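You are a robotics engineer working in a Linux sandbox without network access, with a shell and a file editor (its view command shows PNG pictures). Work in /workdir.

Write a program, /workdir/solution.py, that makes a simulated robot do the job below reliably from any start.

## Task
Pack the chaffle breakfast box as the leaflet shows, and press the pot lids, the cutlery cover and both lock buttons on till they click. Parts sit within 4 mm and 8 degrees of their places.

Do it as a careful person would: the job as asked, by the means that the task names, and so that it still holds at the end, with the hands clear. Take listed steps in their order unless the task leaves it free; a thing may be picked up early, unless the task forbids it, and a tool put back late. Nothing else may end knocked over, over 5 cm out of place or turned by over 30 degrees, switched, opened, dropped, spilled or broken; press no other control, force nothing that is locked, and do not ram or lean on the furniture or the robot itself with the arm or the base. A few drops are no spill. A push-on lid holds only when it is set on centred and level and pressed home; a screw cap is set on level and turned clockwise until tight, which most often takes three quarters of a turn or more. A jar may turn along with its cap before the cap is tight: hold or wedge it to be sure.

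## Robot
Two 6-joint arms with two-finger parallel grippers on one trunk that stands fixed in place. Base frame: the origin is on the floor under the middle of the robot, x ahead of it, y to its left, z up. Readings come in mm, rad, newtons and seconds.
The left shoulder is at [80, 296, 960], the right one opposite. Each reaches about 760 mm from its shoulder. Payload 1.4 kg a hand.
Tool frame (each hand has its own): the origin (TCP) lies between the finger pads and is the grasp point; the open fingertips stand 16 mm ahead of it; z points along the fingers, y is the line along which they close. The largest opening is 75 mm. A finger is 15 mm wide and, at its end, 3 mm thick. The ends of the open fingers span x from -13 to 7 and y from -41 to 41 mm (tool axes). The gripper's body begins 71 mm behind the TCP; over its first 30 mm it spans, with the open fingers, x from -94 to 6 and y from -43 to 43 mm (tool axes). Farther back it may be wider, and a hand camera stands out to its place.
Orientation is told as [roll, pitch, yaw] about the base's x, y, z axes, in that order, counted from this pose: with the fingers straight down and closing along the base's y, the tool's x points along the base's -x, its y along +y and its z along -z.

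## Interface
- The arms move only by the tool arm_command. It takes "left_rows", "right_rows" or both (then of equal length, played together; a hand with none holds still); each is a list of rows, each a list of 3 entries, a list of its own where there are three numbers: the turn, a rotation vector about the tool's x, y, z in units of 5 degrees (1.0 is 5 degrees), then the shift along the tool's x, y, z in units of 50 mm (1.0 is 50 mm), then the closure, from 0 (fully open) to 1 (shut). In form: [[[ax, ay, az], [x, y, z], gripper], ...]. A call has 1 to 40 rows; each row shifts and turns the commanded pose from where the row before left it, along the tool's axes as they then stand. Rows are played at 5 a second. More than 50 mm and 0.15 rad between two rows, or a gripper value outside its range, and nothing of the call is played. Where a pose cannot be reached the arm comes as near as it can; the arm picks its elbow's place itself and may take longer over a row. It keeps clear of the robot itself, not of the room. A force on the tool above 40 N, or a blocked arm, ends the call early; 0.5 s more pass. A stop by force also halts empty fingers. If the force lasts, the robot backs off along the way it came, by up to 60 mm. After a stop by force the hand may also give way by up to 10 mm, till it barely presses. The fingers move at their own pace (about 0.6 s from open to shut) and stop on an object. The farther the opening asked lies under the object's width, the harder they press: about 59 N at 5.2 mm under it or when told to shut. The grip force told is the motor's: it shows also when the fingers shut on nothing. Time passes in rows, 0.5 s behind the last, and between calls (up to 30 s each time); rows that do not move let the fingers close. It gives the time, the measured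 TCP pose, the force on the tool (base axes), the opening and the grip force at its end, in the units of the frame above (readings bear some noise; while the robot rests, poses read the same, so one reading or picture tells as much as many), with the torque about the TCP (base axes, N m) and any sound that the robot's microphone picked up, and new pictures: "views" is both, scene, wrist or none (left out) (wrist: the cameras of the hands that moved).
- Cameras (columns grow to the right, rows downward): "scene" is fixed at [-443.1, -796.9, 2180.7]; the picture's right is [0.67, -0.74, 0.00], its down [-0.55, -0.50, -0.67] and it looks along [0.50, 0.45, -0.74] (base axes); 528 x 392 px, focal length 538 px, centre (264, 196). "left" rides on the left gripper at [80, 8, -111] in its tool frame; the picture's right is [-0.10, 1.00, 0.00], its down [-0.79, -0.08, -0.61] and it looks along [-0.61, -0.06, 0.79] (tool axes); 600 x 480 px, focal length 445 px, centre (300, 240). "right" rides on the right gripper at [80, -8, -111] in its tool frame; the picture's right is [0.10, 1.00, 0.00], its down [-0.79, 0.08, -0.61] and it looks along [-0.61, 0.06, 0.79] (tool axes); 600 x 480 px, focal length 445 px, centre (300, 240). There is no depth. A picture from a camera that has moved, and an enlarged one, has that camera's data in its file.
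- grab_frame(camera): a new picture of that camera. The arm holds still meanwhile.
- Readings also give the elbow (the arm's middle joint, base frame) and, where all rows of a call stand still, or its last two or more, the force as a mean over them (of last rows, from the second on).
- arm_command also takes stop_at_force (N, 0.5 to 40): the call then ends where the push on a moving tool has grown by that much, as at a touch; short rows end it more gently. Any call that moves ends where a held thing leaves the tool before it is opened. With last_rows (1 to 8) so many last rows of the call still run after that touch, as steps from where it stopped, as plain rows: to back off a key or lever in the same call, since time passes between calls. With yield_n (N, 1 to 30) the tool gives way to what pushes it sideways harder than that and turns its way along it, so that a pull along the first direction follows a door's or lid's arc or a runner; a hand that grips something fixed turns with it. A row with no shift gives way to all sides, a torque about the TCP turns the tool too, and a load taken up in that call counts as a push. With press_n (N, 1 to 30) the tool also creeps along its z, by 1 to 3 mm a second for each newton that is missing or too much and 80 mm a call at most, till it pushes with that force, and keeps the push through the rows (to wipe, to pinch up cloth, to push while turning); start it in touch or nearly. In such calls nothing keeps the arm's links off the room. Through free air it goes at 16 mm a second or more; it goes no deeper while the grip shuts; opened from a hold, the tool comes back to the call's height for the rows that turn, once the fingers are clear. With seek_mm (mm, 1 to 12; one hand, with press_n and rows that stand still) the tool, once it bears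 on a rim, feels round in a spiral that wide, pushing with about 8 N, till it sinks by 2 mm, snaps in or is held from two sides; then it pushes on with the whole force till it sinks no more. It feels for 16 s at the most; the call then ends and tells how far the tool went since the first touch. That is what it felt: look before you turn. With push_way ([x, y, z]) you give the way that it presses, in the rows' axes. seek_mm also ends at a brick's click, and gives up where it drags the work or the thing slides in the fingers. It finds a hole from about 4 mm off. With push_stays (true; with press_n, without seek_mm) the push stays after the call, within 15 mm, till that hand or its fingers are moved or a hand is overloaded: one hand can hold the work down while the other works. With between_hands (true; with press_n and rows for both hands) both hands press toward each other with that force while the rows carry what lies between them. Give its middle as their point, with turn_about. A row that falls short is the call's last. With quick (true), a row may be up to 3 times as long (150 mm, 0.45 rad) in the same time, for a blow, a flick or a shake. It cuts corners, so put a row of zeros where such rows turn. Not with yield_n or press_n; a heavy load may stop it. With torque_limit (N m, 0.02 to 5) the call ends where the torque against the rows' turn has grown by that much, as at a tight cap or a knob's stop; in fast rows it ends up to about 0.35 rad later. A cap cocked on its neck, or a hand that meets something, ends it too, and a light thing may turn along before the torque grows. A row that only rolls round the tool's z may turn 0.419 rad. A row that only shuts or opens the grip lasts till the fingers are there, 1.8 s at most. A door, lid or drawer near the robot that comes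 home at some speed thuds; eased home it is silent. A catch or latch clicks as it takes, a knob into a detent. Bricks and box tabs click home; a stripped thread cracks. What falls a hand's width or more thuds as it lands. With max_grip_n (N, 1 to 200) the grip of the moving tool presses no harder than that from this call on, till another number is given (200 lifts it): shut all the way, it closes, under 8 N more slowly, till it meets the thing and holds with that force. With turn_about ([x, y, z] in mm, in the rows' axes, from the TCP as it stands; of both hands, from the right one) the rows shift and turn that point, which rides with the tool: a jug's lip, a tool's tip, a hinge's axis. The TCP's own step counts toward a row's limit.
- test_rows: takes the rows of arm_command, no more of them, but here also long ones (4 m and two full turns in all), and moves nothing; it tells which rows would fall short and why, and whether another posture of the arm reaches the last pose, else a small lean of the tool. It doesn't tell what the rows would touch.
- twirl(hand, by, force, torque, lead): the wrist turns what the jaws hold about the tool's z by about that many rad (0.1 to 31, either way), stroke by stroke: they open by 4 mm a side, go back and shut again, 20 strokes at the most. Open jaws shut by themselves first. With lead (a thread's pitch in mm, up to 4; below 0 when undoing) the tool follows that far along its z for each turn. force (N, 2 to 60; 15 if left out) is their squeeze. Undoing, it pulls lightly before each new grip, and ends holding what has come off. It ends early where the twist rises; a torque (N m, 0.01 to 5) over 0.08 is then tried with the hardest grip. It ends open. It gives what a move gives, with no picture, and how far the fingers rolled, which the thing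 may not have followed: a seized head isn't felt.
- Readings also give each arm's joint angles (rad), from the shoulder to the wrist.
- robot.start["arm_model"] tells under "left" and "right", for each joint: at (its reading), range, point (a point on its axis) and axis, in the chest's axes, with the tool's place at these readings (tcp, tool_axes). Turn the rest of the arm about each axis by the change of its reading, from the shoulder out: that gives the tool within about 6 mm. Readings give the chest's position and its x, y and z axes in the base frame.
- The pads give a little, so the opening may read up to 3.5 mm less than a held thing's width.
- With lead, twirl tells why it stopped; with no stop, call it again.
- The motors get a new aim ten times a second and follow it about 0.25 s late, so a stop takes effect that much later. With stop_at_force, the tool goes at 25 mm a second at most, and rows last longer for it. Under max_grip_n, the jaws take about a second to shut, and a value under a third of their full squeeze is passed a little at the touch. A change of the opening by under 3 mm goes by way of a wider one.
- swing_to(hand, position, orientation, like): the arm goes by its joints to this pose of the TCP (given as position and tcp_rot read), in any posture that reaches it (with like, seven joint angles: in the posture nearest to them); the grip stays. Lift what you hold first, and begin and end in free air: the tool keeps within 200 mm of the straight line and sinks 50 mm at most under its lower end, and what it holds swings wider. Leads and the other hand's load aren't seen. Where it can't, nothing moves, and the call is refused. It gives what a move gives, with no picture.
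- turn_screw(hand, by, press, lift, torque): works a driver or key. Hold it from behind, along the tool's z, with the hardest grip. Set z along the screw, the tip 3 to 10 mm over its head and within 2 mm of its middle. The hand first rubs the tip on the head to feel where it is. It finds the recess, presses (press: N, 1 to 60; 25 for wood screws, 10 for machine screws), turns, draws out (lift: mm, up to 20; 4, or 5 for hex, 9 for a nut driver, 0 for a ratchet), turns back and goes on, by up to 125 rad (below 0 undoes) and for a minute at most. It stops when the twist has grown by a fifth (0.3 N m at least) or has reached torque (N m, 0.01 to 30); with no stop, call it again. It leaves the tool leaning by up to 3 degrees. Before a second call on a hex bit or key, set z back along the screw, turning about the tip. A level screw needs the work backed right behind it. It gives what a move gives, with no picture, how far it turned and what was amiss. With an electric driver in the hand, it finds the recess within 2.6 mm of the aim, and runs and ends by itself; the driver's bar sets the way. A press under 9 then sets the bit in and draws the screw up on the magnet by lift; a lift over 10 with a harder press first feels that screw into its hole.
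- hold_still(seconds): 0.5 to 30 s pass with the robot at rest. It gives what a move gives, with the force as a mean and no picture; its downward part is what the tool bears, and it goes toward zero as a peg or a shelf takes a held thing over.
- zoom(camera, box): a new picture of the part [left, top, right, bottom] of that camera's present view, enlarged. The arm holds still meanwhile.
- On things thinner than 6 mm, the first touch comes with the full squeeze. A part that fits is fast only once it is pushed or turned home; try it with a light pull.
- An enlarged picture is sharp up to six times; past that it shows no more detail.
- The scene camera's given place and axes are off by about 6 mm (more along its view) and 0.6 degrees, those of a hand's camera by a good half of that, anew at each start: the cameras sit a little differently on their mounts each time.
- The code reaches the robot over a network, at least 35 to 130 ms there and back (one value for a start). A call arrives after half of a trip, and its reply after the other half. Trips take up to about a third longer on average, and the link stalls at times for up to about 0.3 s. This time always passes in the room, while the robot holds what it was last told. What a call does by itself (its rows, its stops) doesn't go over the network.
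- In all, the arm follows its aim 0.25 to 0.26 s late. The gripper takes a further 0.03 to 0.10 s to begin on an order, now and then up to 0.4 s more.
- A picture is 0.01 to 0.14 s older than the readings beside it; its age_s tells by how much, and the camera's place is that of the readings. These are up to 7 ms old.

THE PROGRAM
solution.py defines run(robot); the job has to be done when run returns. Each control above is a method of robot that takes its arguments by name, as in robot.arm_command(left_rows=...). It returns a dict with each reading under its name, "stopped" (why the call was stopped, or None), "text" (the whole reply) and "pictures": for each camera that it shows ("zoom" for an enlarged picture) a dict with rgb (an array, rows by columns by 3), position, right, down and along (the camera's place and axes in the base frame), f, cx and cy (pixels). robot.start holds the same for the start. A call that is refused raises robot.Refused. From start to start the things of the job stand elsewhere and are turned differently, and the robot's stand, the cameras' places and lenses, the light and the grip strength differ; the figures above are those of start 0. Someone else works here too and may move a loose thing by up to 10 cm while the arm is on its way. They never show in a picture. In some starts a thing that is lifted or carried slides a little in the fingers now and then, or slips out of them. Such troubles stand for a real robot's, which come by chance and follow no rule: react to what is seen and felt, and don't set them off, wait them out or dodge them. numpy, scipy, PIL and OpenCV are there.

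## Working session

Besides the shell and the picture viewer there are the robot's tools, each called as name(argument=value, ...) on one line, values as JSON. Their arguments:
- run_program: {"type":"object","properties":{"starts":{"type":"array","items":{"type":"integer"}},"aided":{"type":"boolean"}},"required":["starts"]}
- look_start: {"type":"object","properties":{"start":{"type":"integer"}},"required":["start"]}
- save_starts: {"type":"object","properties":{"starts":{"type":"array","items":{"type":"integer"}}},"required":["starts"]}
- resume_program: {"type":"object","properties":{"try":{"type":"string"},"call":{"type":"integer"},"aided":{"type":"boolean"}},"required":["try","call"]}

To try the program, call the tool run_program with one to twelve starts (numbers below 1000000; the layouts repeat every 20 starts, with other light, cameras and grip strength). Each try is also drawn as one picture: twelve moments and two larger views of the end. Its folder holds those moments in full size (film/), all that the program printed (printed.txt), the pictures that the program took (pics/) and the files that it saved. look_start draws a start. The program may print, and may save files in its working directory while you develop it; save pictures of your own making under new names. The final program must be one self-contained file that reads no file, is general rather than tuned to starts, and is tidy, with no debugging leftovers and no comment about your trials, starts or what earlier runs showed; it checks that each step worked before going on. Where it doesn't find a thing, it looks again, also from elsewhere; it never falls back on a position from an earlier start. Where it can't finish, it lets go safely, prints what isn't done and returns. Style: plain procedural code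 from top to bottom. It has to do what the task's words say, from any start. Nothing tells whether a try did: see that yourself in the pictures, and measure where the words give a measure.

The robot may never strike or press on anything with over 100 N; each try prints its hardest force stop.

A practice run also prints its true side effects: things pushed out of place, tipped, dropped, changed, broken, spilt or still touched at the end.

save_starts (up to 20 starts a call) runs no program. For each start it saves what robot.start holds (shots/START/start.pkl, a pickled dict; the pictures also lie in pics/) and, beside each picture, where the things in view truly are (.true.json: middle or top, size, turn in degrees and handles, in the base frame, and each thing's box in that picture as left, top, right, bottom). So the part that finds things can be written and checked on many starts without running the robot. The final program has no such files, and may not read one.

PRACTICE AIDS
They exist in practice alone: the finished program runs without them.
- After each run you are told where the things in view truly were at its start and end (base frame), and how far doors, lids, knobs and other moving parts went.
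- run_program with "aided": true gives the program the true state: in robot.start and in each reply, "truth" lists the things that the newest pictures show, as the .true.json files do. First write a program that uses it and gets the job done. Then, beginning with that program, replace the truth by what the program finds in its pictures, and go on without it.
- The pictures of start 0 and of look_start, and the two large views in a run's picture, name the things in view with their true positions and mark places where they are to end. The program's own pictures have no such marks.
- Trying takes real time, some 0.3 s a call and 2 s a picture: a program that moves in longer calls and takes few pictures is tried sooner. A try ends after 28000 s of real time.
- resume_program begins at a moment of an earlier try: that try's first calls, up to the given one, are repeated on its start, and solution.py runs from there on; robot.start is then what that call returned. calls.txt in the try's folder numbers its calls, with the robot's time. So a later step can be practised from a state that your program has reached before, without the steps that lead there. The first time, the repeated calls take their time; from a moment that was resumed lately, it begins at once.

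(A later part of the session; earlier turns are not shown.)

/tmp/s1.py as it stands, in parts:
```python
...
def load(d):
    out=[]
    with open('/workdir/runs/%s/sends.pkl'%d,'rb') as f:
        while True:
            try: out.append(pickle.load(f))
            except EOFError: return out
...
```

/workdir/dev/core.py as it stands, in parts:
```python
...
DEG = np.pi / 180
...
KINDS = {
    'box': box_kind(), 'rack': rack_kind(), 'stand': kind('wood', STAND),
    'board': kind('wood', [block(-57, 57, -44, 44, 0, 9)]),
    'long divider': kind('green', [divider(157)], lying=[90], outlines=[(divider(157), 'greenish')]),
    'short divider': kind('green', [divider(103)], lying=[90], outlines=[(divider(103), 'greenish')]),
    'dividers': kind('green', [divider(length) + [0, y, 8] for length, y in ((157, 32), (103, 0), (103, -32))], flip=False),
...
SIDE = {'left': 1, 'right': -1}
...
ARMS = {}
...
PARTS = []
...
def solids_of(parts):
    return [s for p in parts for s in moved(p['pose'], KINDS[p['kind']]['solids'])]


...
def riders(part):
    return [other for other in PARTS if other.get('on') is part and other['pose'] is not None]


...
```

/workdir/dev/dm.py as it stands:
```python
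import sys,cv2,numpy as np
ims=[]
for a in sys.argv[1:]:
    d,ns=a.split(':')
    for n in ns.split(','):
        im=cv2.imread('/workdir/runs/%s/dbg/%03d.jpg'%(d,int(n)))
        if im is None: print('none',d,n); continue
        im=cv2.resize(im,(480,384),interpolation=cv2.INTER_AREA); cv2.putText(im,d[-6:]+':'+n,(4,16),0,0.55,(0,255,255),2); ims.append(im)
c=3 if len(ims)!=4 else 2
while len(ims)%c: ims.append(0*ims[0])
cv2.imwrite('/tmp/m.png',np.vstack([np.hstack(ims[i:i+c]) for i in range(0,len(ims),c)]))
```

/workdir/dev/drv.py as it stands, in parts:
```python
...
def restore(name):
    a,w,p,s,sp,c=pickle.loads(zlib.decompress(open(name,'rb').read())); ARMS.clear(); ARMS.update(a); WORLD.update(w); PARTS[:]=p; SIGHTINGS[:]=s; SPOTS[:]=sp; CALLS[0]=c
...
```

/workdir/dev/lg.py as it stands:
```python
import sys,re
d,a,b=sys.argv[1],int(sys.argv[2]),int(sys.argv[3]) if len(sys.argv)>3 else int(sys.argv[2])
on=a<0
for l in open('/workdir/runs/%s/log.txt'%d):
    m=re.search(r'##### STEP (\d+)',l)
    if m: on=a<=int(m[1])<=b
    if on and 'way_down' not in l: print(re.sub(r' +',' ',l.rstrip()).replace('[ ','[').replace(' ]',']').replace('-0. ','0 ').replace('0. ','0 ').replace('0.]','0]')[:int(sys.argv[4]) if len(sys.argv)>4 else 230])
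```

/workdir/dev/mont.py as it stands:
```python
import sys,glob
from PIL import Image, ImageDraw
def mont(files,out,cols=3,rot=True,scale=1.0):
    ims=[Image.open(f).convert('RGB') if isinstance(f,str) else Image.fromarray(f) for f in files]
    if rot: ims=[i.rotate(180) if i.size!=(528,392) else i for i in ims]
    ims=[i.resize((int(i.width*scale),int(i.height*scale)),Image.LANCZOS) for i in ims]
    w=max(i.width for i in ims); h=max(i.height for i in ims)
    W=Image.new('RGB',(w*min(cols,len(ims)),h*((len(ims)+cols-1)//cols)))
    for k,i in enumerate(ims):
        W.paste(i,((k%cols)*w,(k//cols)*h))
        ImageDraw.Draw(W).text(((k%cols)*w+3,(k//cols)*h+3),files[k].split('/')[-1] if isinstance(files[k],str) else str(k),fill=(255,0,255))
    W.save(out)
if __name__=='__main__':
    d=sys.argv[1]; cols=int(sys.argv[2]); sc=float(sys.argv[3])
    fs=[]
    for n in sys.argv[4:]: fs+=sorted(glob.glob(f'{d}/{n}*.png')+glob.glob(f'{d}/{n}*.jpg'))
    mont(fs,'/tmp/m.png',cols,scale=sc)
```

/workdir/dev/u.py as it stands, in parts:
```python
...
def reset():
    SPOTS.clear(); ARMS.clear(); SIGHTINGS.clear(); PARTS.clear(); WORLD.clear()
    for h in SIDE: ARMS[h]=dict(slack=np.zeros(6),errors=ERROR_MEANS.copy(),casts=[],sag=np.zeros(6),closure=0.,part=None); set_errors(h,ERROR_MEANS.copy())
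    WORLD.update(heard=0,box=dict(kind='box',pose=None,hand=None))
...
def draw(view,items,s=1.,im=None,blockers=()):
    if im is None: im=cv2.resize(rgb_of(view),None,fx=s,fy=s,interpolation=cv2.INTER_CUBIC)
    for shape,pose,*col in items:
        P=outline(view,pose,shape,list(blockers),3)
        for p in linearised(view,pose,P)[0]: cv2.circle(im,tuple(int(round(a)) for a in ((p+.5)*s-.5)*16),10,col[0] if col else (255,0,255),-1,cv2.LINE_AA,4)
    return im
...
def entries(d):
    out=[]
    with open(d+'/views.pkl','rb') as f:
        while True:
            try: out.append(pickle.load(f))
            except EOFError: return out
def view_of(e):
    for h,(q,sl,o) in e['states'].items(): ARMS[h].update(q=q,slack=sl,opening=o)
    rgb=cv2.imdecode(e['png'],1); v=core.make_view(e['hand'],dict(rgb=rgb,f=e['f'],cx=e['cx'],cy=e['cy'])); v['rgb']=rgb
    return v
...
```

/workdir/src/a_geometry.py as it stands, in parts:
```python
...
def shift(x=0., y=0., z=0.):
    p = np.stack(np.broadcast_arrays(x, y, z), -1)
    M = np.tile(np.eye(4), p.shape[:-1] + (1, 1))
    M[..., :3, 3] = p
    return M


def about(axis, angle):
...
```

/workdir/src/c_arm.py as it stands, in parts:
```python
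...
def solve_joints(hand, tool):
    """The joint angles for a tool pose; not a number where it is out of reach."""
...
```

```bash
cd /workdir; python3 dev/lg.py 021_start17 0 9 190 | tail -78 | grep -v "way_down"
```

```text
 281.2 c193 p51 observe stand s0.46 d[-0.3 0.8 0 -0.1 0 -0.4] short divider s0.98 d[0.2 -0.1 0 -0.1 0 0.1] warp [-0.2 -0.2 -0.2 -0.1 0 0.1]
 285.3 c196 p51 settle -> [2.6 -0.9 1.8]
 287.4 c198 p51 lower -> [10.2 0] left -0.62 F [5. -1. 1.] xy [-0.5 0]
 289.2 c200 p51 grab -> opening 2.00
 290.7 c202 p52 set_down left short divider [374. -140 744.] drop 0.00 lean27 roll0
 299.9 c207 p54 observe box s0.78 d[0.8 -1.2 0 0 0 0] short divider s0.88 d[-0.7 -0.1 0.4 -0.1 0 0.1] warp [0.5 -0.5 0.2 0.1 0 -0]
 310.9 c219 p54 lower -> [56. 51. 37.4 23.8 10.1 -3.5] left -1.20 F [1. -1. 3.] xy [-0.9 -0.5]
 313.9 c224 p56 observe box s0.82 d[-0.3 -0.1 0 0 0.1 -0.1] short divider s0.96 d[2.2 -0.6 0 0.1 0.1 0.3] warp [0.6 -0.4 0.1 0 0.1 -0]
 313.9 c224 p56 seat_error -> short divider [-0.7 -2. -0.1] 0.37
 315.8 c225 p56 === CHECKPOINT step 2 call 225 cpu 60 rss 334 23:39
 315.8 c225 p56 ##### STEP 2 short divider
 315.8 c225 p56 grab left short divider [522. 117. 774.] mark 17.55 which 0 span 3 lean11 roll0 at [-4. 0 47.] slant [0 0 0]
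 319.9 c228 p57 observe stand s0.42 d[1.2 -1.1 -0.1 0 0 0.2] short divider s0.95 d[1. -1. 0 0 0 0.2] warp [0.3 0.4 -0.3 -0.1 0 0]
 322.9 c231 p57 settle -> [0.7 -1.5 -0.1]
 325.1 c233 p57 lower -> [12.2 0] left -0.33 F [-6. 2. 1.] xy [-1.6 -0.6]
 326.7 c235 p57 settle -> [0.6 -0.3 1.2]
 327.7 c236 p57 grab -> opening 2.00
 329.2 c238 p58 set_down left short divider [433. -32. 744.] drop 0.00 lean12 roll0
 334.9 c242 p60 observe box s0.78 d[-0.4 0 0 0 0.1 0.1] short divider s0.89 d[-0.7 -0.2 0.9 -0.1 -0.3 0.1] warp [0.7 -0.6 0.2 0.2 0.1 0.2]
 343.7 c251 p60 lower -> [56. 51. 37.4 23.8 10.1 -3.5] left -0.67 F [3. -1. 3.] xy [-0.4 0.7]
 346.8 c256 p62 observe box s0.74 d[-0.1 0.3 0 0 0 0] short divider s0.97 d[0.8 0.2 0.2 0.1 0 0.1] warp [0.9 -0.4 0.2 0.1 0 0.2]
 346.8 c256 p62 seat_error -> short divider [0.5 -0.7 0.2] 0.12
 349.1 c257 p62 === CHECKPOINT step 3 call 257 cpu 65 rss 334 23:41
 349.1 c257 p62 ##### STEP 6 chaffle
 349.1 c257 p62 grab left chaffle [490 118. 763.] mark 15.34 which 0 span 13 lean28 roll0 at [4. 0 46.] slant [0 0 0]
 353.6 c260 p63 observe chaffle s0.95 d[-1. -1.7 -1.4 0.1 0 -0.3] warp [-0.1 -0.1 -0.4 0 0 -0]
 357.4 c264 p63 lower -> [8.8 0] left -0.35 F [0 0 2.] xy [-0.4 -0.3]
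 360.1 c266 p63 grab -> opening 12.50
 361.6 c268 p64 set_down left chaffle [397. -142. 744.] drop 0.00 lean28 roll0
 369.9 c273 p66 observe box s0.79 d[0.5 -0.4 0 0 0 -0.1] chaffle s0.94 d[0.4 0 0.5 0.2 0.3 -0.1] warp [0.2 -0.4 -1. 0 0 -0]
 375.0 c277 p66 settle -> [0.3 -0.1 1.]
 377.6 c280 p66 lower -> [13. 8. -3.5] left -0.81 F [2. -1. 3.] xy [0.5 -0.5]
 384.5 c286 p68 observe box s0.73 d[0 -0.3 0 0 0 0.2] chaffle s0.88 d[-0.7 0.2 -0.3 0 0 0.1] warp [-0.1 -0.4 -0.2 0 0.1 0]
 384.5 c286 p68 seat_error -> chaffle [-0.7 -0.6 -0.3] 0.05
 386.2 c287 p68 === CHECKPOINT step 7 call 287 cpu 70 rss 334 23:42
 386.2 c287 p68 ##### STEP 7 chaffle
 386.2 c287 p68 grab left chaffle [624. 297. 763.] mark 15.65 which 0 span 13 lean31 roll0 at [-8. 0 37.] slant [0 0 0]
 392.9 c290 p69 observe chaffle s0.98 d[0.7 -0.6 -0.4 0 0 0.8] warp [0 0 -0.1 0 0 0]
 397.3 c294 p69 lower -> [12.8 0] left 0.32 F [3. -1. 1.] xy [2.1 -0.6]
 399.7 c297 p69 settle -> [0.9 -0.4 2.6]
 401.8 c298 p69 grab -> opening 12.50
 403.3 c300 p70 set_down left chaffle [426. -142. 744.] drop 0.00 lean31 roll0
 411.9 c304 p72 observe box s0.84 d[-0.3 -0.2 0 0 0 -0.1] chaffle s0.90 d[0.6 0 0.2 -0.2 -1.1 0.1] warp [0.2 -0.5 -0.6 0 0 -0.1]
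 418.3 c310 p72 lower -> [13. 8. -3.5] left -1.51 F [-4. 2. 0] xy [0.1 -0.8]
 423.9 c316 p74 observe box s0.80 d[0.1 0 0 0 0 0] chaffle s0.91 d[0.1 0.4 -0.3 0 0 -0.4] warp [0 -0.3 -0.3 0 0 0]
 423.9 c316 p74 seat_error -> chaffle [0.5 -0.2 -0.3] 0.35
 425.7 c317 p74 === CHECKPOINT step 8 call 317 cpu 73 rss 334 23:43
 425.7 c317 p74 ##### STEP 8 chaffle
 425.7 c317 p74 grab right chaffle [647. 5. 763.] mark 12.09 which 0 span 13 lean45 roll0 at [26. 0 36.] slant [0 0 0]
 434.8 c321 p75 observe chaffle s0.97 d[1.6 -1.1 -1.2 -0.1 0 -0.2] warp [-0.3 -0.1 -0.2 0 0 -0]
 440.5 c327 p75 lower -> [13.1 0] left 1.05 F [0 0 0] xy [-0.2 0.6]
 441.3 c328 p75 settle -> [-0.1 0.6 1.3]
 444.6 c329 p75 grab -> opening 12.30
 446.2 c331 p76 set_down right chaffle [454. -144. 744.] drop 7.54 lean45 roll0
 455.3 c335 p78 observe box s0.75 d[-0.1 1.3 0 0 -0.1 0.2] chaffle s0.88 d[-3.3 -0.3 2. 0 0.9 0.4] warp [-0.2 -0.2 0 0 0.1 -0]
 460.2 c339 p78 lower -> [13. 7.5] left 8.18 F [1. 0 1.] xy [0.4 0.6]
 464.5 c344 p80 observe box s0.80 d[0.3 -0.2 0.1 0 -0.1 0.1] chaffle s0.93 d[-0.8 1. -0.7 0 0 -0.7] warp [0.3 -0.4 0 0 0.3 0.1]
 464.5 c344 p80 seat_error -> chaffle [0.7 0.4 -0.8] 0.84
 466.2 c345 p80 === CHECKPOINT step 9 call 345 cpu 78 rss 334 23:44
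 466.2 c345 p80 ##### STEP 9 chaffle
 466.2 c345 p80 grab left chaffle [781. 159. 763.] mark 1.30 which 0 span 31 UNSOUND lean62 roll41 at [-17. 0 30] slant [-41. 0 -14.]
 471.9 c348 p81 observe chaffle s0.98 d[-1.6 2.5 -0.8 0 0.3 -1.1] warp [-0.2 -0.3 0.1 0 0 0]
 479.4 c356 p81 lower -> [34.1 22.7 11.4 0] left 0.31 F [-5. 2. 2.] xy [-0.3 -0.9]
 483.5 c358 p81 grab -> opening 12.90
 487.2 c362 p82 in_hand True slid [-1. -0.1 7.7 0.7 0.2 -0.4]
 487.2 c362 p82 set_down left chaffle [290 10 740] drop 0.00 lean46 roll1
 494.4 c364 p83 observe chaffle s0.93 d[-0.2 0 0 0 0.1 -0.1] warp [0 0 0 0 0 -0]
 498.1 c366 p83 lower -> [-3.5] left -2.04 F [2. 0 -0] xy [0.4 -3.2]
 501.4 c369 p83 grab right chaffle [290 10 763.] mark 16.73 which 0 span 13 lean0 roll0 at [3. 0 43.] slant [0 0 0]
 509.1 c373 p84 observe chaffle s0.94 d[-1.4 -0.2 -0.9 -0.5 0 1.1] warp [0.1 0 -0.3 0 0 0]
 514.1 c378 p84 lower -> [10 0] left -0.31 F [0 0 0] xy [0.6 0.3]
 517.5 c381 p84 grab -> opening 12.70
 519.0 c383 p85 set_down right chaffle [481. -144. 744.] drop 0.00 lean0 roll0
 526.0 c387 p87 observe box s0.84 d[-0.4 0.3 0 -0.1 0 -0.1] chaffle s0.92 d[-0.5 -0.6 0.6 -0.7 0.4 -0] warp [-0.3 0.2 -0.3 -0.2 -0.1 -0.1]
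 532.6 c393 p87 lower -> [13. 8. -3.5] left -1.03 F [0 0 2.] xy [-0.4 0.2]
 536.4 c398 p89 observe box s0.82 d[0.1 0.2 0.1 0 0.1 0] chaffle s0.98 d[0.2 0.4 -0.8 0.4 0 -0.2] warp [0.2 0.2 0 -0.1 -0.2 -0]
 536.4 c398 p89 seat_error -> chaffle [0.4 -0.4 -1.] 0.43
 538.4 c399 p89 === CHECKPOINT step 10 call 399 cpu 84 rss 346 23:45
```

```bash
cd /workdir; python3 dev/lg.py 021_start17 0 0 190 | tail -26 | head -16; python3 dev/lg.py 021_start3 0 0 190 | grep -A14 "drag box"; cat src/c_arm.py | sed -n '/^def read/,$p'
```

```text
 205.1 c136 p43 find_again -> stand False [577. 125. 752.] -88.08
 205.1 c136 p43 find_again -> long divider True [621. 123. 775.] -87.95
 205.1 c136 p43 observe stand s0.24 d[0 0 0 0 0 0] long divider s0.96 d[-0.1 0.1 0 0.1 0 -0] warp [0 0 0 -0.1 0 -0]
 210.2 c140 p43 settle -> [-0.9 0.7 -2.5]
 211.1 c141 p43 lower -> [8.3 0] left 14.30 F [0 0 2.] xy [1.8 -1.1]
 211.1 c141 p43 recover !!! the fingers met something beside the long divider [20.8, 21.5]
 212.3 c142 p43 grab left short divider [545. 124. 775.] mark 8.49 which 0 span 3 lean1 roll0 at [4. 0 40] slant [0 0 0]
 218.3 c145 p44 observe stand s0.29 d[0 0 0 0 0 0] short divider s0.99 d[0.4 -0.1 0 0.1 0 0] warp [0 0 0 0 0 -0]
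 222.4 c149 p44 lower -> [20.2 10.1 0] left -0.10 F [-4. 1. 0] xy [-3.6 0.9]
 224.2 c151 p44 grab -> opening 2.10
 224.9 c152 p44 drag stand [2.4 -29.3 0 0 0 9.4] lean1 roll0
 230.3 c156 p44 drag -> [548. 122. 752.]
 230.3 c156 p44 grab left long divider [592. 126. 775.] mark 15.65 which 0 span 3 lean35 roll2 at [-8. 0 42.] slant [0 0 0]
 237.9 c159 p45 observe stand s0.31 d[0 0 0 0 0 0] long divider s0.24 d[0 0 0 0 0 0] warp [0 0 0 0 0 -0]
 237.9 c159 p45 find_again -> stand False [548. 122. 752.] -78.70
 237.9 c159 p45 find_again -> long divider True [581. 140 775.] -77.98
 268.3 c184 p50 drag box [17.5 -140.3 -0.2 0 0 0] lean0 roll0
 274.4 c187 p50 settle -> [3.1 -0.7 -0.4]
 276.8 c189 p50 drag -> [411. -66. 779.]
 278.1 c191 p51 observe box s0.60 d[0.3 2.4 -0.1 0.5 0 -0.5] warp [0 0.1 -0.3 -0.3 0 -0]
 278.1 c191 p51 grab right long divider [630 184. 775.] mark 4.47 which 0 span 4 lean65 roll0 at [78. 0 45.] slant [0 0 -4.]
 283.3 c194 p52 observe stand s0.34 d[0 0 0 0 0 0] long divider s1.00 d[2.5 -1.5 -0.4 0 -0.1 -0.4] warp [-0.8 -0.3 -0.4 0 -0.1 0]
 289.5 c199 p52 lower -> [10.9 0] left 0.26 F [-8. -5. 2.] xy [0.3 1.3]
 292.0 c202 p52 settle -> [-1. 0.3 -1.8]
 293.0 c203 p52 grab -> opening 1.80
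 294.5 c205 p53 hand_over right long divider [415. -150 851.] [-3. 0 43.] mark 10.63
 303.6 c210 p55 observe long divider s0.96 d[-1. 0.1 1.8 0 1. 0.1] warp [0 0.3 0 0 0 -0.1]
 316.0 c216 p55 set_down left long divider [413. -66. 743.] drop 0.00 lean27 roll0
 325.0 c220 p57 observe box s0.77 d[-0.2 1.2 0 -0.1 0 0.5] long divider s0.90 d[-3.2 -1.1 -2.1 -0.3 -1.2 0.4] warp [0.3 0.9 0.2 -0.1 -0.2 0.1]
 329.3 c224 p57 settle -> [0 0.6 0.7]
 335.0 c230 p57 lower -> [56. 51. 37.4 23.8 10.1 -3.5] left 0.26 F [4. -5. 2.] xy [0.8 -0.5]
def read_joints(hand, true):
    """What the joints read when they truly stand at these angles."""
    return true + (true - ARMS[hand]['errors'][6:12]) - true_joints(hand, true - ARMS[hand]['errors'][6:12])


def tool_pose(hand):
    return links(hand, true_joints(hand))[6]


def joint_room(hand, q):
    """How far true joint angles are from the nearest limit; below zero where they cannot be had."""
    read = q - ARMS[hand]['errors'][6:12]
    room = np.minimum(read - LOW, HIGH - read).min(-1)
    return np.nan_to_num(np.minimum(room, q[..., 2] - LOW[2]), nan=-1.)


def nominal_mount(hand):
    s = SIDE[hand]
    along = unit(np.array([-0.6064, -0.0591 * s, 0.793]))
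    down = unit(np.cross(along, [-0.097 * s, 0.9953, 0]))
    M = shift(80.4, 7.8 * s, -111)
    M[:3, :3] = np.c_[np.cross(down, along), down, along]
    return M


def mount(hand):
    return nominal_mount(hand) @ screw(ARMS[hand]['errors'][:6])


def finger_corners(side, rows):
    return np.array([(x, side * y, z) for z, x0, x1, thick in rows for x in (x0, x1) for y in (0, thick)])


FINGER_SOLIDS = {s: [solid(finger_corners(s, rows), 1.5) for rows in (FINGER[:3], FINGER[2:])] for s in (1, -1)}
BODY = [block(-94, 6, -44, 44, -101, -71), block(-74, -14, -30, 30, -200, -101)]
CAMERA = [block(74, 102, -22, 22, -134, -106), block(-14, 76, -6, 6, -130, -112)]
BODY_SOLIDS = [solid(corners, 4) for corners in (block(-94, 6, -62, 62, -101, -62), BODY[1])]
CAMERA_SOLIDS = [solid(corners, 4) for corners in CAMERA]
LINK_SOLIDS = {1: solid(block(-35, 35, -35, 35, -30, 294)), 2: solid(block(-30, 275, -35, 35, -20, 90)),
               3: solid(block(-35, 35, -35, 35, -100, 30))}


def arm_solids(hand, frames, opening, camera=True):
    parts = BODY_SOLIDS + (CAMERA_SOLIDS if camera else [])
    for s in (1, -1):
        parts = parts + moved(shift(y=s * opening / 2), FINGER_SOLIDS[s])
    return moved(frames[6], parts) + [moved(frames[k], [body])[0] for k, body in LINK_SOLIDS.items() if camera]


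def read(reply):
    """Takes over the readings of a reply, and counts the clicks that were heard."""
    WORLD['heard'] += bool(re.search(r'heard:.*(click|snap)', reply.get('text', '')))
    for hand, arm in ARMS.items():
        if hand + '_position' in reply:
            M = shift(*reply[hand + '_position'])
            M[:3, :3] = Rotation.from_euler('xyz', reply[hand + '_tcp_rot']).as_matrix()
            q = solve_joints(hand, arm['skew'] @ M @ about(1, np.pi))
            if not q[2] > 0.6:
                q = np.delete(reply[hand + '_joint angles'], 2)
            arm['slack'] = np.clip(arm['slack'] + (q - arm.get('q', q)) / BACKLASH, -1, 1)
            arm.update(q=q, opening=reply[hand + '_opening'], force=np.array(reply[hand + '_wrist_force']))
    return reply


def resync(hand):
    """Sets the commanded pose to the one that is read, so that it is known again."""
    arm, robot = ARMS[hand], WORLD['robot']
    arm['aim'] = arm['q'].copy()
    M = inverse(arm['skew']) @ links(hand, arm['aim'])[6] @ about(1, np.pi)
    try:
        read(robot.swing_to(hand=hand, position=M[:3, 3].tolist(),
                            orientation=Rotation.from_matrix(M[:3, :3]).as_euler('xyz').tolist()))
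    except robot.Refused:
        pass


def send(hand, path=(), rest=0, **options):
    """Plays commanded joint angles, one set a row, and then some rows at rest."""
    arm = ARMS[hand]
    path = [arm['aim']] + list(path)
    path = np.array(path + [path[-1]] * rest)
    tools = links(hand, path)[6]
    steps = unscrew(inverse(tools[:-1]) @ tools[1:])
    rows = [[(v[3:] / (5 * DEG)).round(6).tolist(), (v[:3] / 50).round(6).tolist(), arm['closure']] for v in steps]
    for first in range(0, len(rows), 40):
        try:
            reply = read(WORLD['robot'].arm_command(**{hand + '_rows': rows[first:first + 40]}, **options))
        except WORLD['robot'].Refused as refusal:
            raise Setback(f'the {hand} arm refused a move') from refusal
        arm['aim'] = path[min(first + 40, len(rows))]
        if reply['stopped'] or 'out of reach' in reply['text']:
            resync(hand)
            raise Setback(f'the {hand} arm stopped: {reply["stopped"] or "out of reach"}')
    return reply


def in_rows(hand, corners, pace, gently=False):
    """Cuts a path through joint angles into rows, at a share of the greatest speed; gently eases in and out."""
    dense = np.vstack([np.linspace(a, b, 25)[1:] for a, b in zip(corners, corners[1:])])
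    dense = np.vstack([corners[0], dense])
    tools = links(hand, dense)[6]
    steps = unscrew(inverse(tools[:-1]) @ tools[1:])
    cost = np.max([norm(steps[:, :3]) / 48, norm(steps[:, 3:]) / 0.143, abs(np.diff(dense, axis=0)).max(1) / 0.25], 0)
    done = np.r_[0, np.cumsum(cost + 1e-9)] / pace
    marks = np.linspace(0, done[-1], int(done[-1]) + 2)[1:]
    if gently:
        marks = np.convolve(np.r_[0, 0, marks, done[-1], done[-1]], np.ones(3) / 3, 'valid')
    return np.array([np.interp(marks, done, column) for column in dense.T]).T


def grip(hand, opening, force=200):
    """Opens or shuts the fingers. A thing that turns between them may end the call early, so it is repeated."""
    ARMS[hand]['closure'] = float(np.clip(1 - opening / FULL_OPENING, 0, 1))
    try:
        send(hand, rest=1, max_grip_n=force)
    except Setback:
        send(hand, rest=1, max_grip_n=force)


def straight(hand, start, goal, pieces=6):
    """True joint angles along the straight way between two tool poses."""
    step = unscrew(inverse(start) @ goal)
    return solve_joints(hand, start @ screw(np.linspace(0, 1, pieces + 1)[:, None] * step))


def slide(hand, goal, speed=60., rest=0):
    """Moves the tool straight to a pose (speed in mm/s), with each joint led by its friction."""
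    arm = ARMS[hand]
    way = straight(hand, tool_pose(hand), goal)
    if joint_room(hand, way[1:]).min() < -0.03:
        raise Setback(f'the {hand} arm cannot go straight there')
    way = way + np.linspace(arm['q'] - way[0], read_joints(hand, way[-1]) - way[-1], len(way))
    rows = in_rows(hand, way, min(speed / 240, 0.8))
    lead = STICTION * np.tanh(np.diff(rows, axis=0, prepend=way[:1]) / (0.15 * DEG))
    rows = np.clip(rows + lead + arm['sag'], LOW - [0, 0, 0.06, 0, 0, 0], HIGH)
    send(hand, np.vstack([in_rows(hand, [arm['aim'], rows[0]], 1.), rows[1:]]), rest)
    return lead[-1]


def settle(hand, goal, tolerance=0.7, tries=5, speed=60., point=(0, 0, 0)):
    """Slides to a pose and repeats it, asking a little less each time, until a point that rides with the tool reads there."""
    arm = ARMS[hand]
    for done in range(tries):
        lead = slide(hand, goal, speed)
        arm['sag'] = np.clip(0.6 * arm['sag'] + 0.4 * (arm['aim'] - lead - arm['q']), -1.5 * DEG, 1.5 * DEG)
        miss = (apply(tool_pose(hand), [point]) - apply(goal, [point]))[0]
        if norm(miss * [1, 1, 0.6]) < tolerance * (1 + 0.04 * done ** 2):
            break
    return miss
```

```bash
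cd /workdir; python3 dev/dm.py 021_start17:42,43,44,45,50,56
```

```text
(no output)
```

View /tmp/m.png

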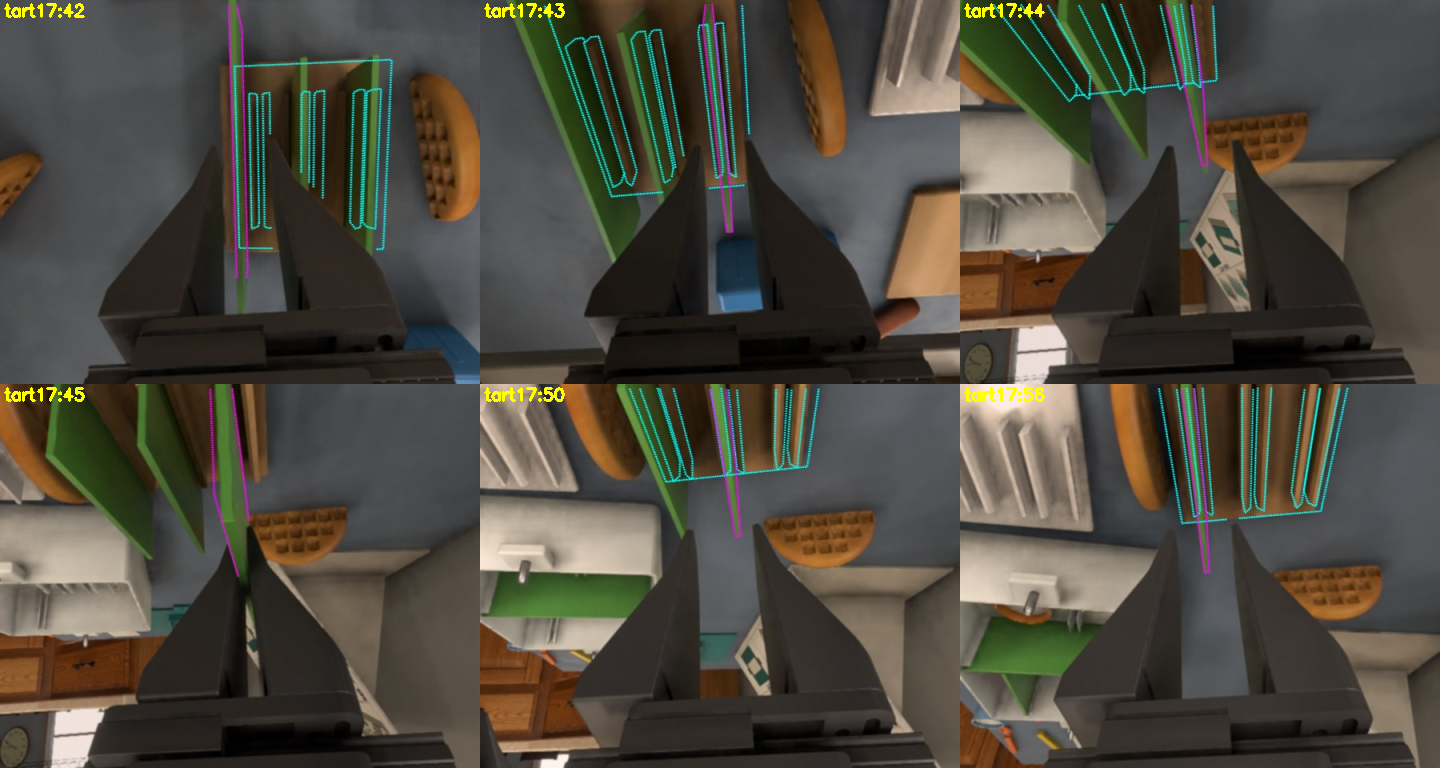

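```bash
cd /workdir; python3 dev/lg.py 021_start17 0 0 190 | grep -A8 "drag box"| cut -c1-170;  sed -n '1,/^def read_joints/p' src/c_arm.py; cat /tmp/s1.py; cat > /tmp/q1.py <<'E'
import sys,glob; sys.path.insert(0,'/workdir/dev')
from u import *
E=entries('/workdir/runs/021_start17')
for n in (41,42,43,44): print(n,E[n]['hand'],E[n]['t'],(E[n]['states'][E[n]['hand']][0]/DEG).round(1),E[n]['states'][E[n]['hand']][1])
E
python3 /tmp/q1.py
```

```text
 190.4 c126 p41 drag box [78.5 106.1 -0.4 0 0 0] lean3 roll0
 195.8 c129 p41 settle -> [2.7 -1.5 0.4]
 198.1 c131 p41 drag -> [422. -83. 779.]
 199.2 c133 p42 observe box s0.74 d[-3.4 -3. 0.1 0.3 -0.1 -1.1] warp [-0.2 0.3 0.2 0.2 0 -0]
 199.2 c133 p42 grab left long divider [609. 126. 775.] mark 5.83 which 0 span 5 lean29 roll3 at [4. 0 55.] slant [3. 0 4.]
 205.1 c136 p43 observe stand s0.26 d[0 0 0 0 0 0] long divider s0.07 d[0 0 0 0 0 0] warp [0 0 0 0 0 -0]
 205.1 c136 p43 find_again -> stand False [577. 125. 752.] -88.08
 205.1 c136 p43 find_again -> long divider True [621. 123. 775.] -87.95
 205.1 c136 p43 observe stand s0.24 d[0 0 0 0 0 0] long divider s0.96 d[-0.1 0.1 0 0.1 0 -0] warp [0 0 0 -0.1 0 -0]

# ---------------------------------------------------------------- the arms

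SIDE = {'left': 1, 'right': -1}
OTHER = {'left': 'right', 'right': 'left'}
LOW = np.array([-2.583, -1.536, 0.42, -1.536, 0.25, -2.059])
HIGH = np.array([3.019, 2.059, 3.054, 1.536, 2.89, 2.059])
STICTION = np.array([0.12, 0.4, 0.3, 0.3, 0.25, 0.2]) * DEG
BACKLASH = np.array([0.12, 0.05, 0.05, 0.05, 0.05, 0.05]) * DEG
STIFFNESS = np.array([80, 80, 80, 30, 10, 10]) * 1e3
FULL_OPENING = 75.
FINGERTIP = 16.
FINGER = np.array([[16, -6, 5, 2.5], [-10, -30, 5.5, 6.5], [-20, -39, 6, 10], [-52, -68, 6, 23.5],
                   [-71, -94, 6, 24]])       # z, least x, greatest x, thickness
ARMS = {}
WORLD = {}


def shoulder(hand):
    return ARMS[hand]['base'][:3, 3]


def set_errors(hand, errors):
    """Takes over an arm's errors; 'skew' leads from the frame of its readings to the true one."""
    nominal = shift(60, 300 * SIDE[hand], 960)
    base = nominal @ screw([*errors[30:], 0])
    ARMS[hand].update(errors=errors, base=base, skew=base @ inverse(nominal))


def links(hand, q):
    """The frames of the six joints and of the tool."""
    s, q = SIDE[hand], np.moveaxis(np.asarray(q, float), -1, 0)
    steps = [ARMS[hand]['base'] @ about(2, -s * q[0]), shift(20) @ about(1, q[1]),
             shift(z=264) @ about(1, q[2] - np.pi / 2), shift(245, 0, 60) @ about(1, q[3] - np.pi / 2),
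             shift(z=-74) @ about(0, s * (q[4] - np.pi / 2)), about(2, s * q[5]),
             shift(-44, 0, -166.3) @ about(1, np.pi)]
    return list(itertools.accumulate(steps, np.matmul))


def joint_screws(hand, frames):
    """How each joint moves the tool, as six columns of screws in the base frame."""
    s = SIDE[hand]
    axes = np.array([F[:3, k] * sign for F, k, sign in zip(frames, (2, 1, 1, 1, 0, 2), (-s, 1, 1, 1, s, s))])
    return np.c_[np.cross([F[:3, 3] for F in frames[:6]], axes), axes].T


def solve_joints(hand, tool):
    """The joint angles for a tool pose; not a number where it is out of reach."""
    s, tool = SIDE[hand], inverse(ARMS[hand]['base']) @ tool
    wrist = apply(tool, [[-44, 0, -166.3]])[..., 0, :]
    swing = np.arctan2(wrist[..., 1], wrist[..., 0])
    M = about(2, -swing) @ tool @ about(1, np.pi)
    pitch = np.arctan2(M[..., 0, 2], M[..., 2, 2])
    out, up = norm(wrist[..., :2]) - 20 + 74 * np.sin(pitch), wrist[..., 2] + 74 * np.cos(pitch)
    upper, fore = 264, np.hypot(245, 60)
    with np.errstate(invalid='ignore'):
        bend = np.arccos((out ** 2 + up ** 2 - upper ** 2 - fore ** 2) / (2 * upper * fore))
    lift = np.arctan2(out, up) - np.arctan2(fore * np.sin(bend), upper + fore * np.cos(bend))
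    elbow = bend + np.arctan2(60, 245)
    return np.stack([-s * swing, lift, elbow, pitch - lift - elbow + np.pi,
                     np.pi / 2 - s * np.arcsin(np.clip(M[..., 1, 2], -1, 1)),
                     s * np.arctan2(M[..., 1, 0], M[..., 1, 1])], -1)


def error_terms(hand, q, slack):
    """What a joint's true angle differs by from its reading: offset, sag, backlash, side of the load."""
    F = links(hand, q)
    p = [M[:3, 3] for M in F]
    centres = np.array([p[0], (p[1] + p[2]) / 2, (p[2] + p[3]) / 2, 0.3 * p[3] + 0.7 * p[4], p[4],
                        apply(F[6], [[-44, 0, -90]])[0]])
    force = np.outer([0, 1.47, 0.98, 0.47, 0.4, 0.55], [0, 0, -9.81e-3])
    load = np.cumsum(np.c_[force, np.cross(centres, force)][::-1], 0)[::-1]
    torque = (load * joint_screws(hand, F).T).sum(1)
    return np.hstack([np.diag(v) for v in (np.ones(6), torque, slack, np.tanh(torque / 0.05))])


def true_joints(hand, q=None):
    arm = ARMS[hand]
    q = arm['q'] if q is None else q
    return q + error_terms(hand, q, arm['slack']) @ arm['errors'][6:30]


def read_joints(hand, true):
import sys,pickle; sys.path.insert(0,'/workdir/dev')
from u import *
def load(d):
    out=[]
    with open('/workdir/runs/%s/sends.pkl'%d,'rb') as f:
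        while True:
            try: out.append(pickle.load(f))
            except EOFError: return out
if __name__=='__main__':
    S=load(sys.argv[1])
    for i,(h,q0,a0,aim,q,F,c1,c2,p) in enumerate(S):
        if int(sys.argv[2])<=i<=int(sys.argv[3]): print(i,h,c1,c2,p,'q',(q/DEG).round(1),'aim-q',((aim-q)/DEG).round(2))
41 right 199.2 [ 43.4  27.  100.6  48.7  92.2 -43. ] [ 1. -1.  1. -1.  1.  1.]
42 left 205.1 [  6.9  71.4  31.7  65.4  62.7 100. ] [ 1.  1. -1.  1. -1.  1.]
43 left 218.3 [ 15.8  59.7  49.1  69.2  88.5 103.8] [ 1. -1.  1.  1.  1.  1.]
44 left 237.9 [ 12.7  59.1  50.6  51.1  58.8 -65. ] [-1.  1. -1. -1. -1. -1.]
```

```bash
cd /workdir; cat > /tmp/q2.py <<'E'
import sys,glob; sys.path.insert(0,'/workdir/dev')
from u import *
from s1 import load
reset()
for s in range(0,20,4):
    r=pickle.load(open('/workdir/shots/%d/start.pkl'%s,'rb'))
    for h in SIDE:
        M=shift(*r[h+'_position']); M[:3,:3]=Rotation.from_euler('xyz',r[h+'_tcp_rot']).as_matrix()
        q=solve_joints(h,ARMS[h]['skew']@M@about(1,np.pi)); print(s,h,((q-np.delete(r[h+'_joint angles'],2))/DEG).round(2),r['chest position'])
S=load('021_start17')
for i,(h,q0,a0,aim,q,F,c1,c2,p) in enumerate(S):
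    if q[2]<0.7: print(i,h,c1,c2,p,'q',(q/DEG).round(1),'aim-q',((aim-q)/DEG).round(2))
E
cd /tmp; python3 q2.py
```

```text
0 left [-0.02  0.04 -0.12  0.07 -0.05 -0.02] [0.0, -0.1, 959.8]
0 right [-0.01 -0.04  0.04  0.06  0.    0.1 ] [0.0, -0.1, 959.8]
4 left [ 0.13  0.    0.   -0.03 -0.01 -0.04] [-0.0, 0.1, 960.0]
4 right [-0.    0.07 -0.03  0.13  0.01  0.11] [-0.0, 0.1, 960.0]
8 left [-0.02  0.05 -0.03 -0.06 -0.11 -0.02] [0.1, 0.0, 960.2]
8 right [ 0.02 -0.08  0.1  -0.02  0.04  0.02] [0.1, 0.0, 960.2]
12 left [ 0.01 -0.   -0.05 -0.   -0.08 -0.05] [-0.1, 0.2, 960.0]
12 right [-0.01 -0.02  0.01 -0.04 -0.05 -0.01] [-0.1, 0.2, 960.0]
16 left [ 0.07  0.06 -0.04  0.01  0.01  0.07] [-0.2, 0.1, 959.9]
16 right [-0.02 -0.03  0.1  -0.   -0.03 -0.02] [-0.2, 0.1, 959.9]
89 left travel look_from None q [  6.9  71.4  31.7  65.4  62.7 100. ] aim-q [-0.02 -1.63  2.68 -1.06 -0.25  0.32]
90 left travel grab None q [  7.2  74.7  23.8  66.7  62.7 100.4] aim-q [ 0.1  -1.69  4.34 -1.27  0.07  0.44]
91 left slide settle None q [  7.3  73.7  31.6  60.7  62.7 100.7] aim-q [ 0.11 -0.82  2.09 -1.    0.12  0.29]
92 left slide settle None q [  7.3  73.5  33.2  60.2  62.7 100.7] aim-q [ 0.16 -0.98  1.24 -0.84  0.23  0.3 ]
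93 left slide settle None q [  7.3  73.5  33.2  60.2  62.7 100.7] aim-q [ 0.18 -1.12  1.29 -0.93  0.26  0.35]
94 left slide lower None q [  7.3  73.2  35.   57.5  62.3 100.7] aim-q [ 0.15  0.2   1.29 -0.56  0.66  0.37]
95 left slide rise None q [  7.3  71.3  34.4  60.1  62.1 100.7] aim-q [ 0.09  0.47 -2.12  1.08  0.21  0.07]
96 left grip grab None q [  7.3  70.9  34.6  59.9  62.2 100.9] aim-q [ 0.05  0.8  -2.28  1.32  0.15 -0.05]
237 right travel look_from None q [ 30.7  68.4  39.6  30.4 101.   17.3] aim-q [ 0.07 -0.28  0.23 -0.25  0.4  -0.08]
```

```bash
cd /workdir; ls -t ck | grep "^17_" | head -12 | tr '\n' ' '; cat > /tmp/q3.py <<'E'
import sys,glob; sys.path.insert(0,'/workdir/dev')
from u import *
import drv
drv.restore(glob.glob('/workdir/ck/17_121.6.ck')[0])
E=entries('/workdir/runs/021_start17')
st=[p for p in PARTS if p['kind']=='stand'][0]
out=[]
for n in (42,43):
    v=view_of(E[n]); things=[st]+riders(st)
    out.append(draw(v,[(KINDS[p['kind']],p['pose']) for p in things]+[(KINDS[p['kind']],p['pose'],(255,255,0)) for p in PARTS if p['kind'] in('chaffle','ice pack','rack','board')],1.2,blockers=solids_of(things)))
cv2.imwrite('/tmp/m.png',np.hstack(out)[...,::-1])
E
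python3 /tmp/q3.py
```

```text
17_538.4.ck 17_466.2.ck 17_425.7.ck 17_386.2.ck 17_349.1.ck 17_315.8.ck 17_276.2.ck 17_121.6.ck 17_117.8.ck 17_2044.0.ck 17_1684.0.ck 17_1435.5.ck 
```

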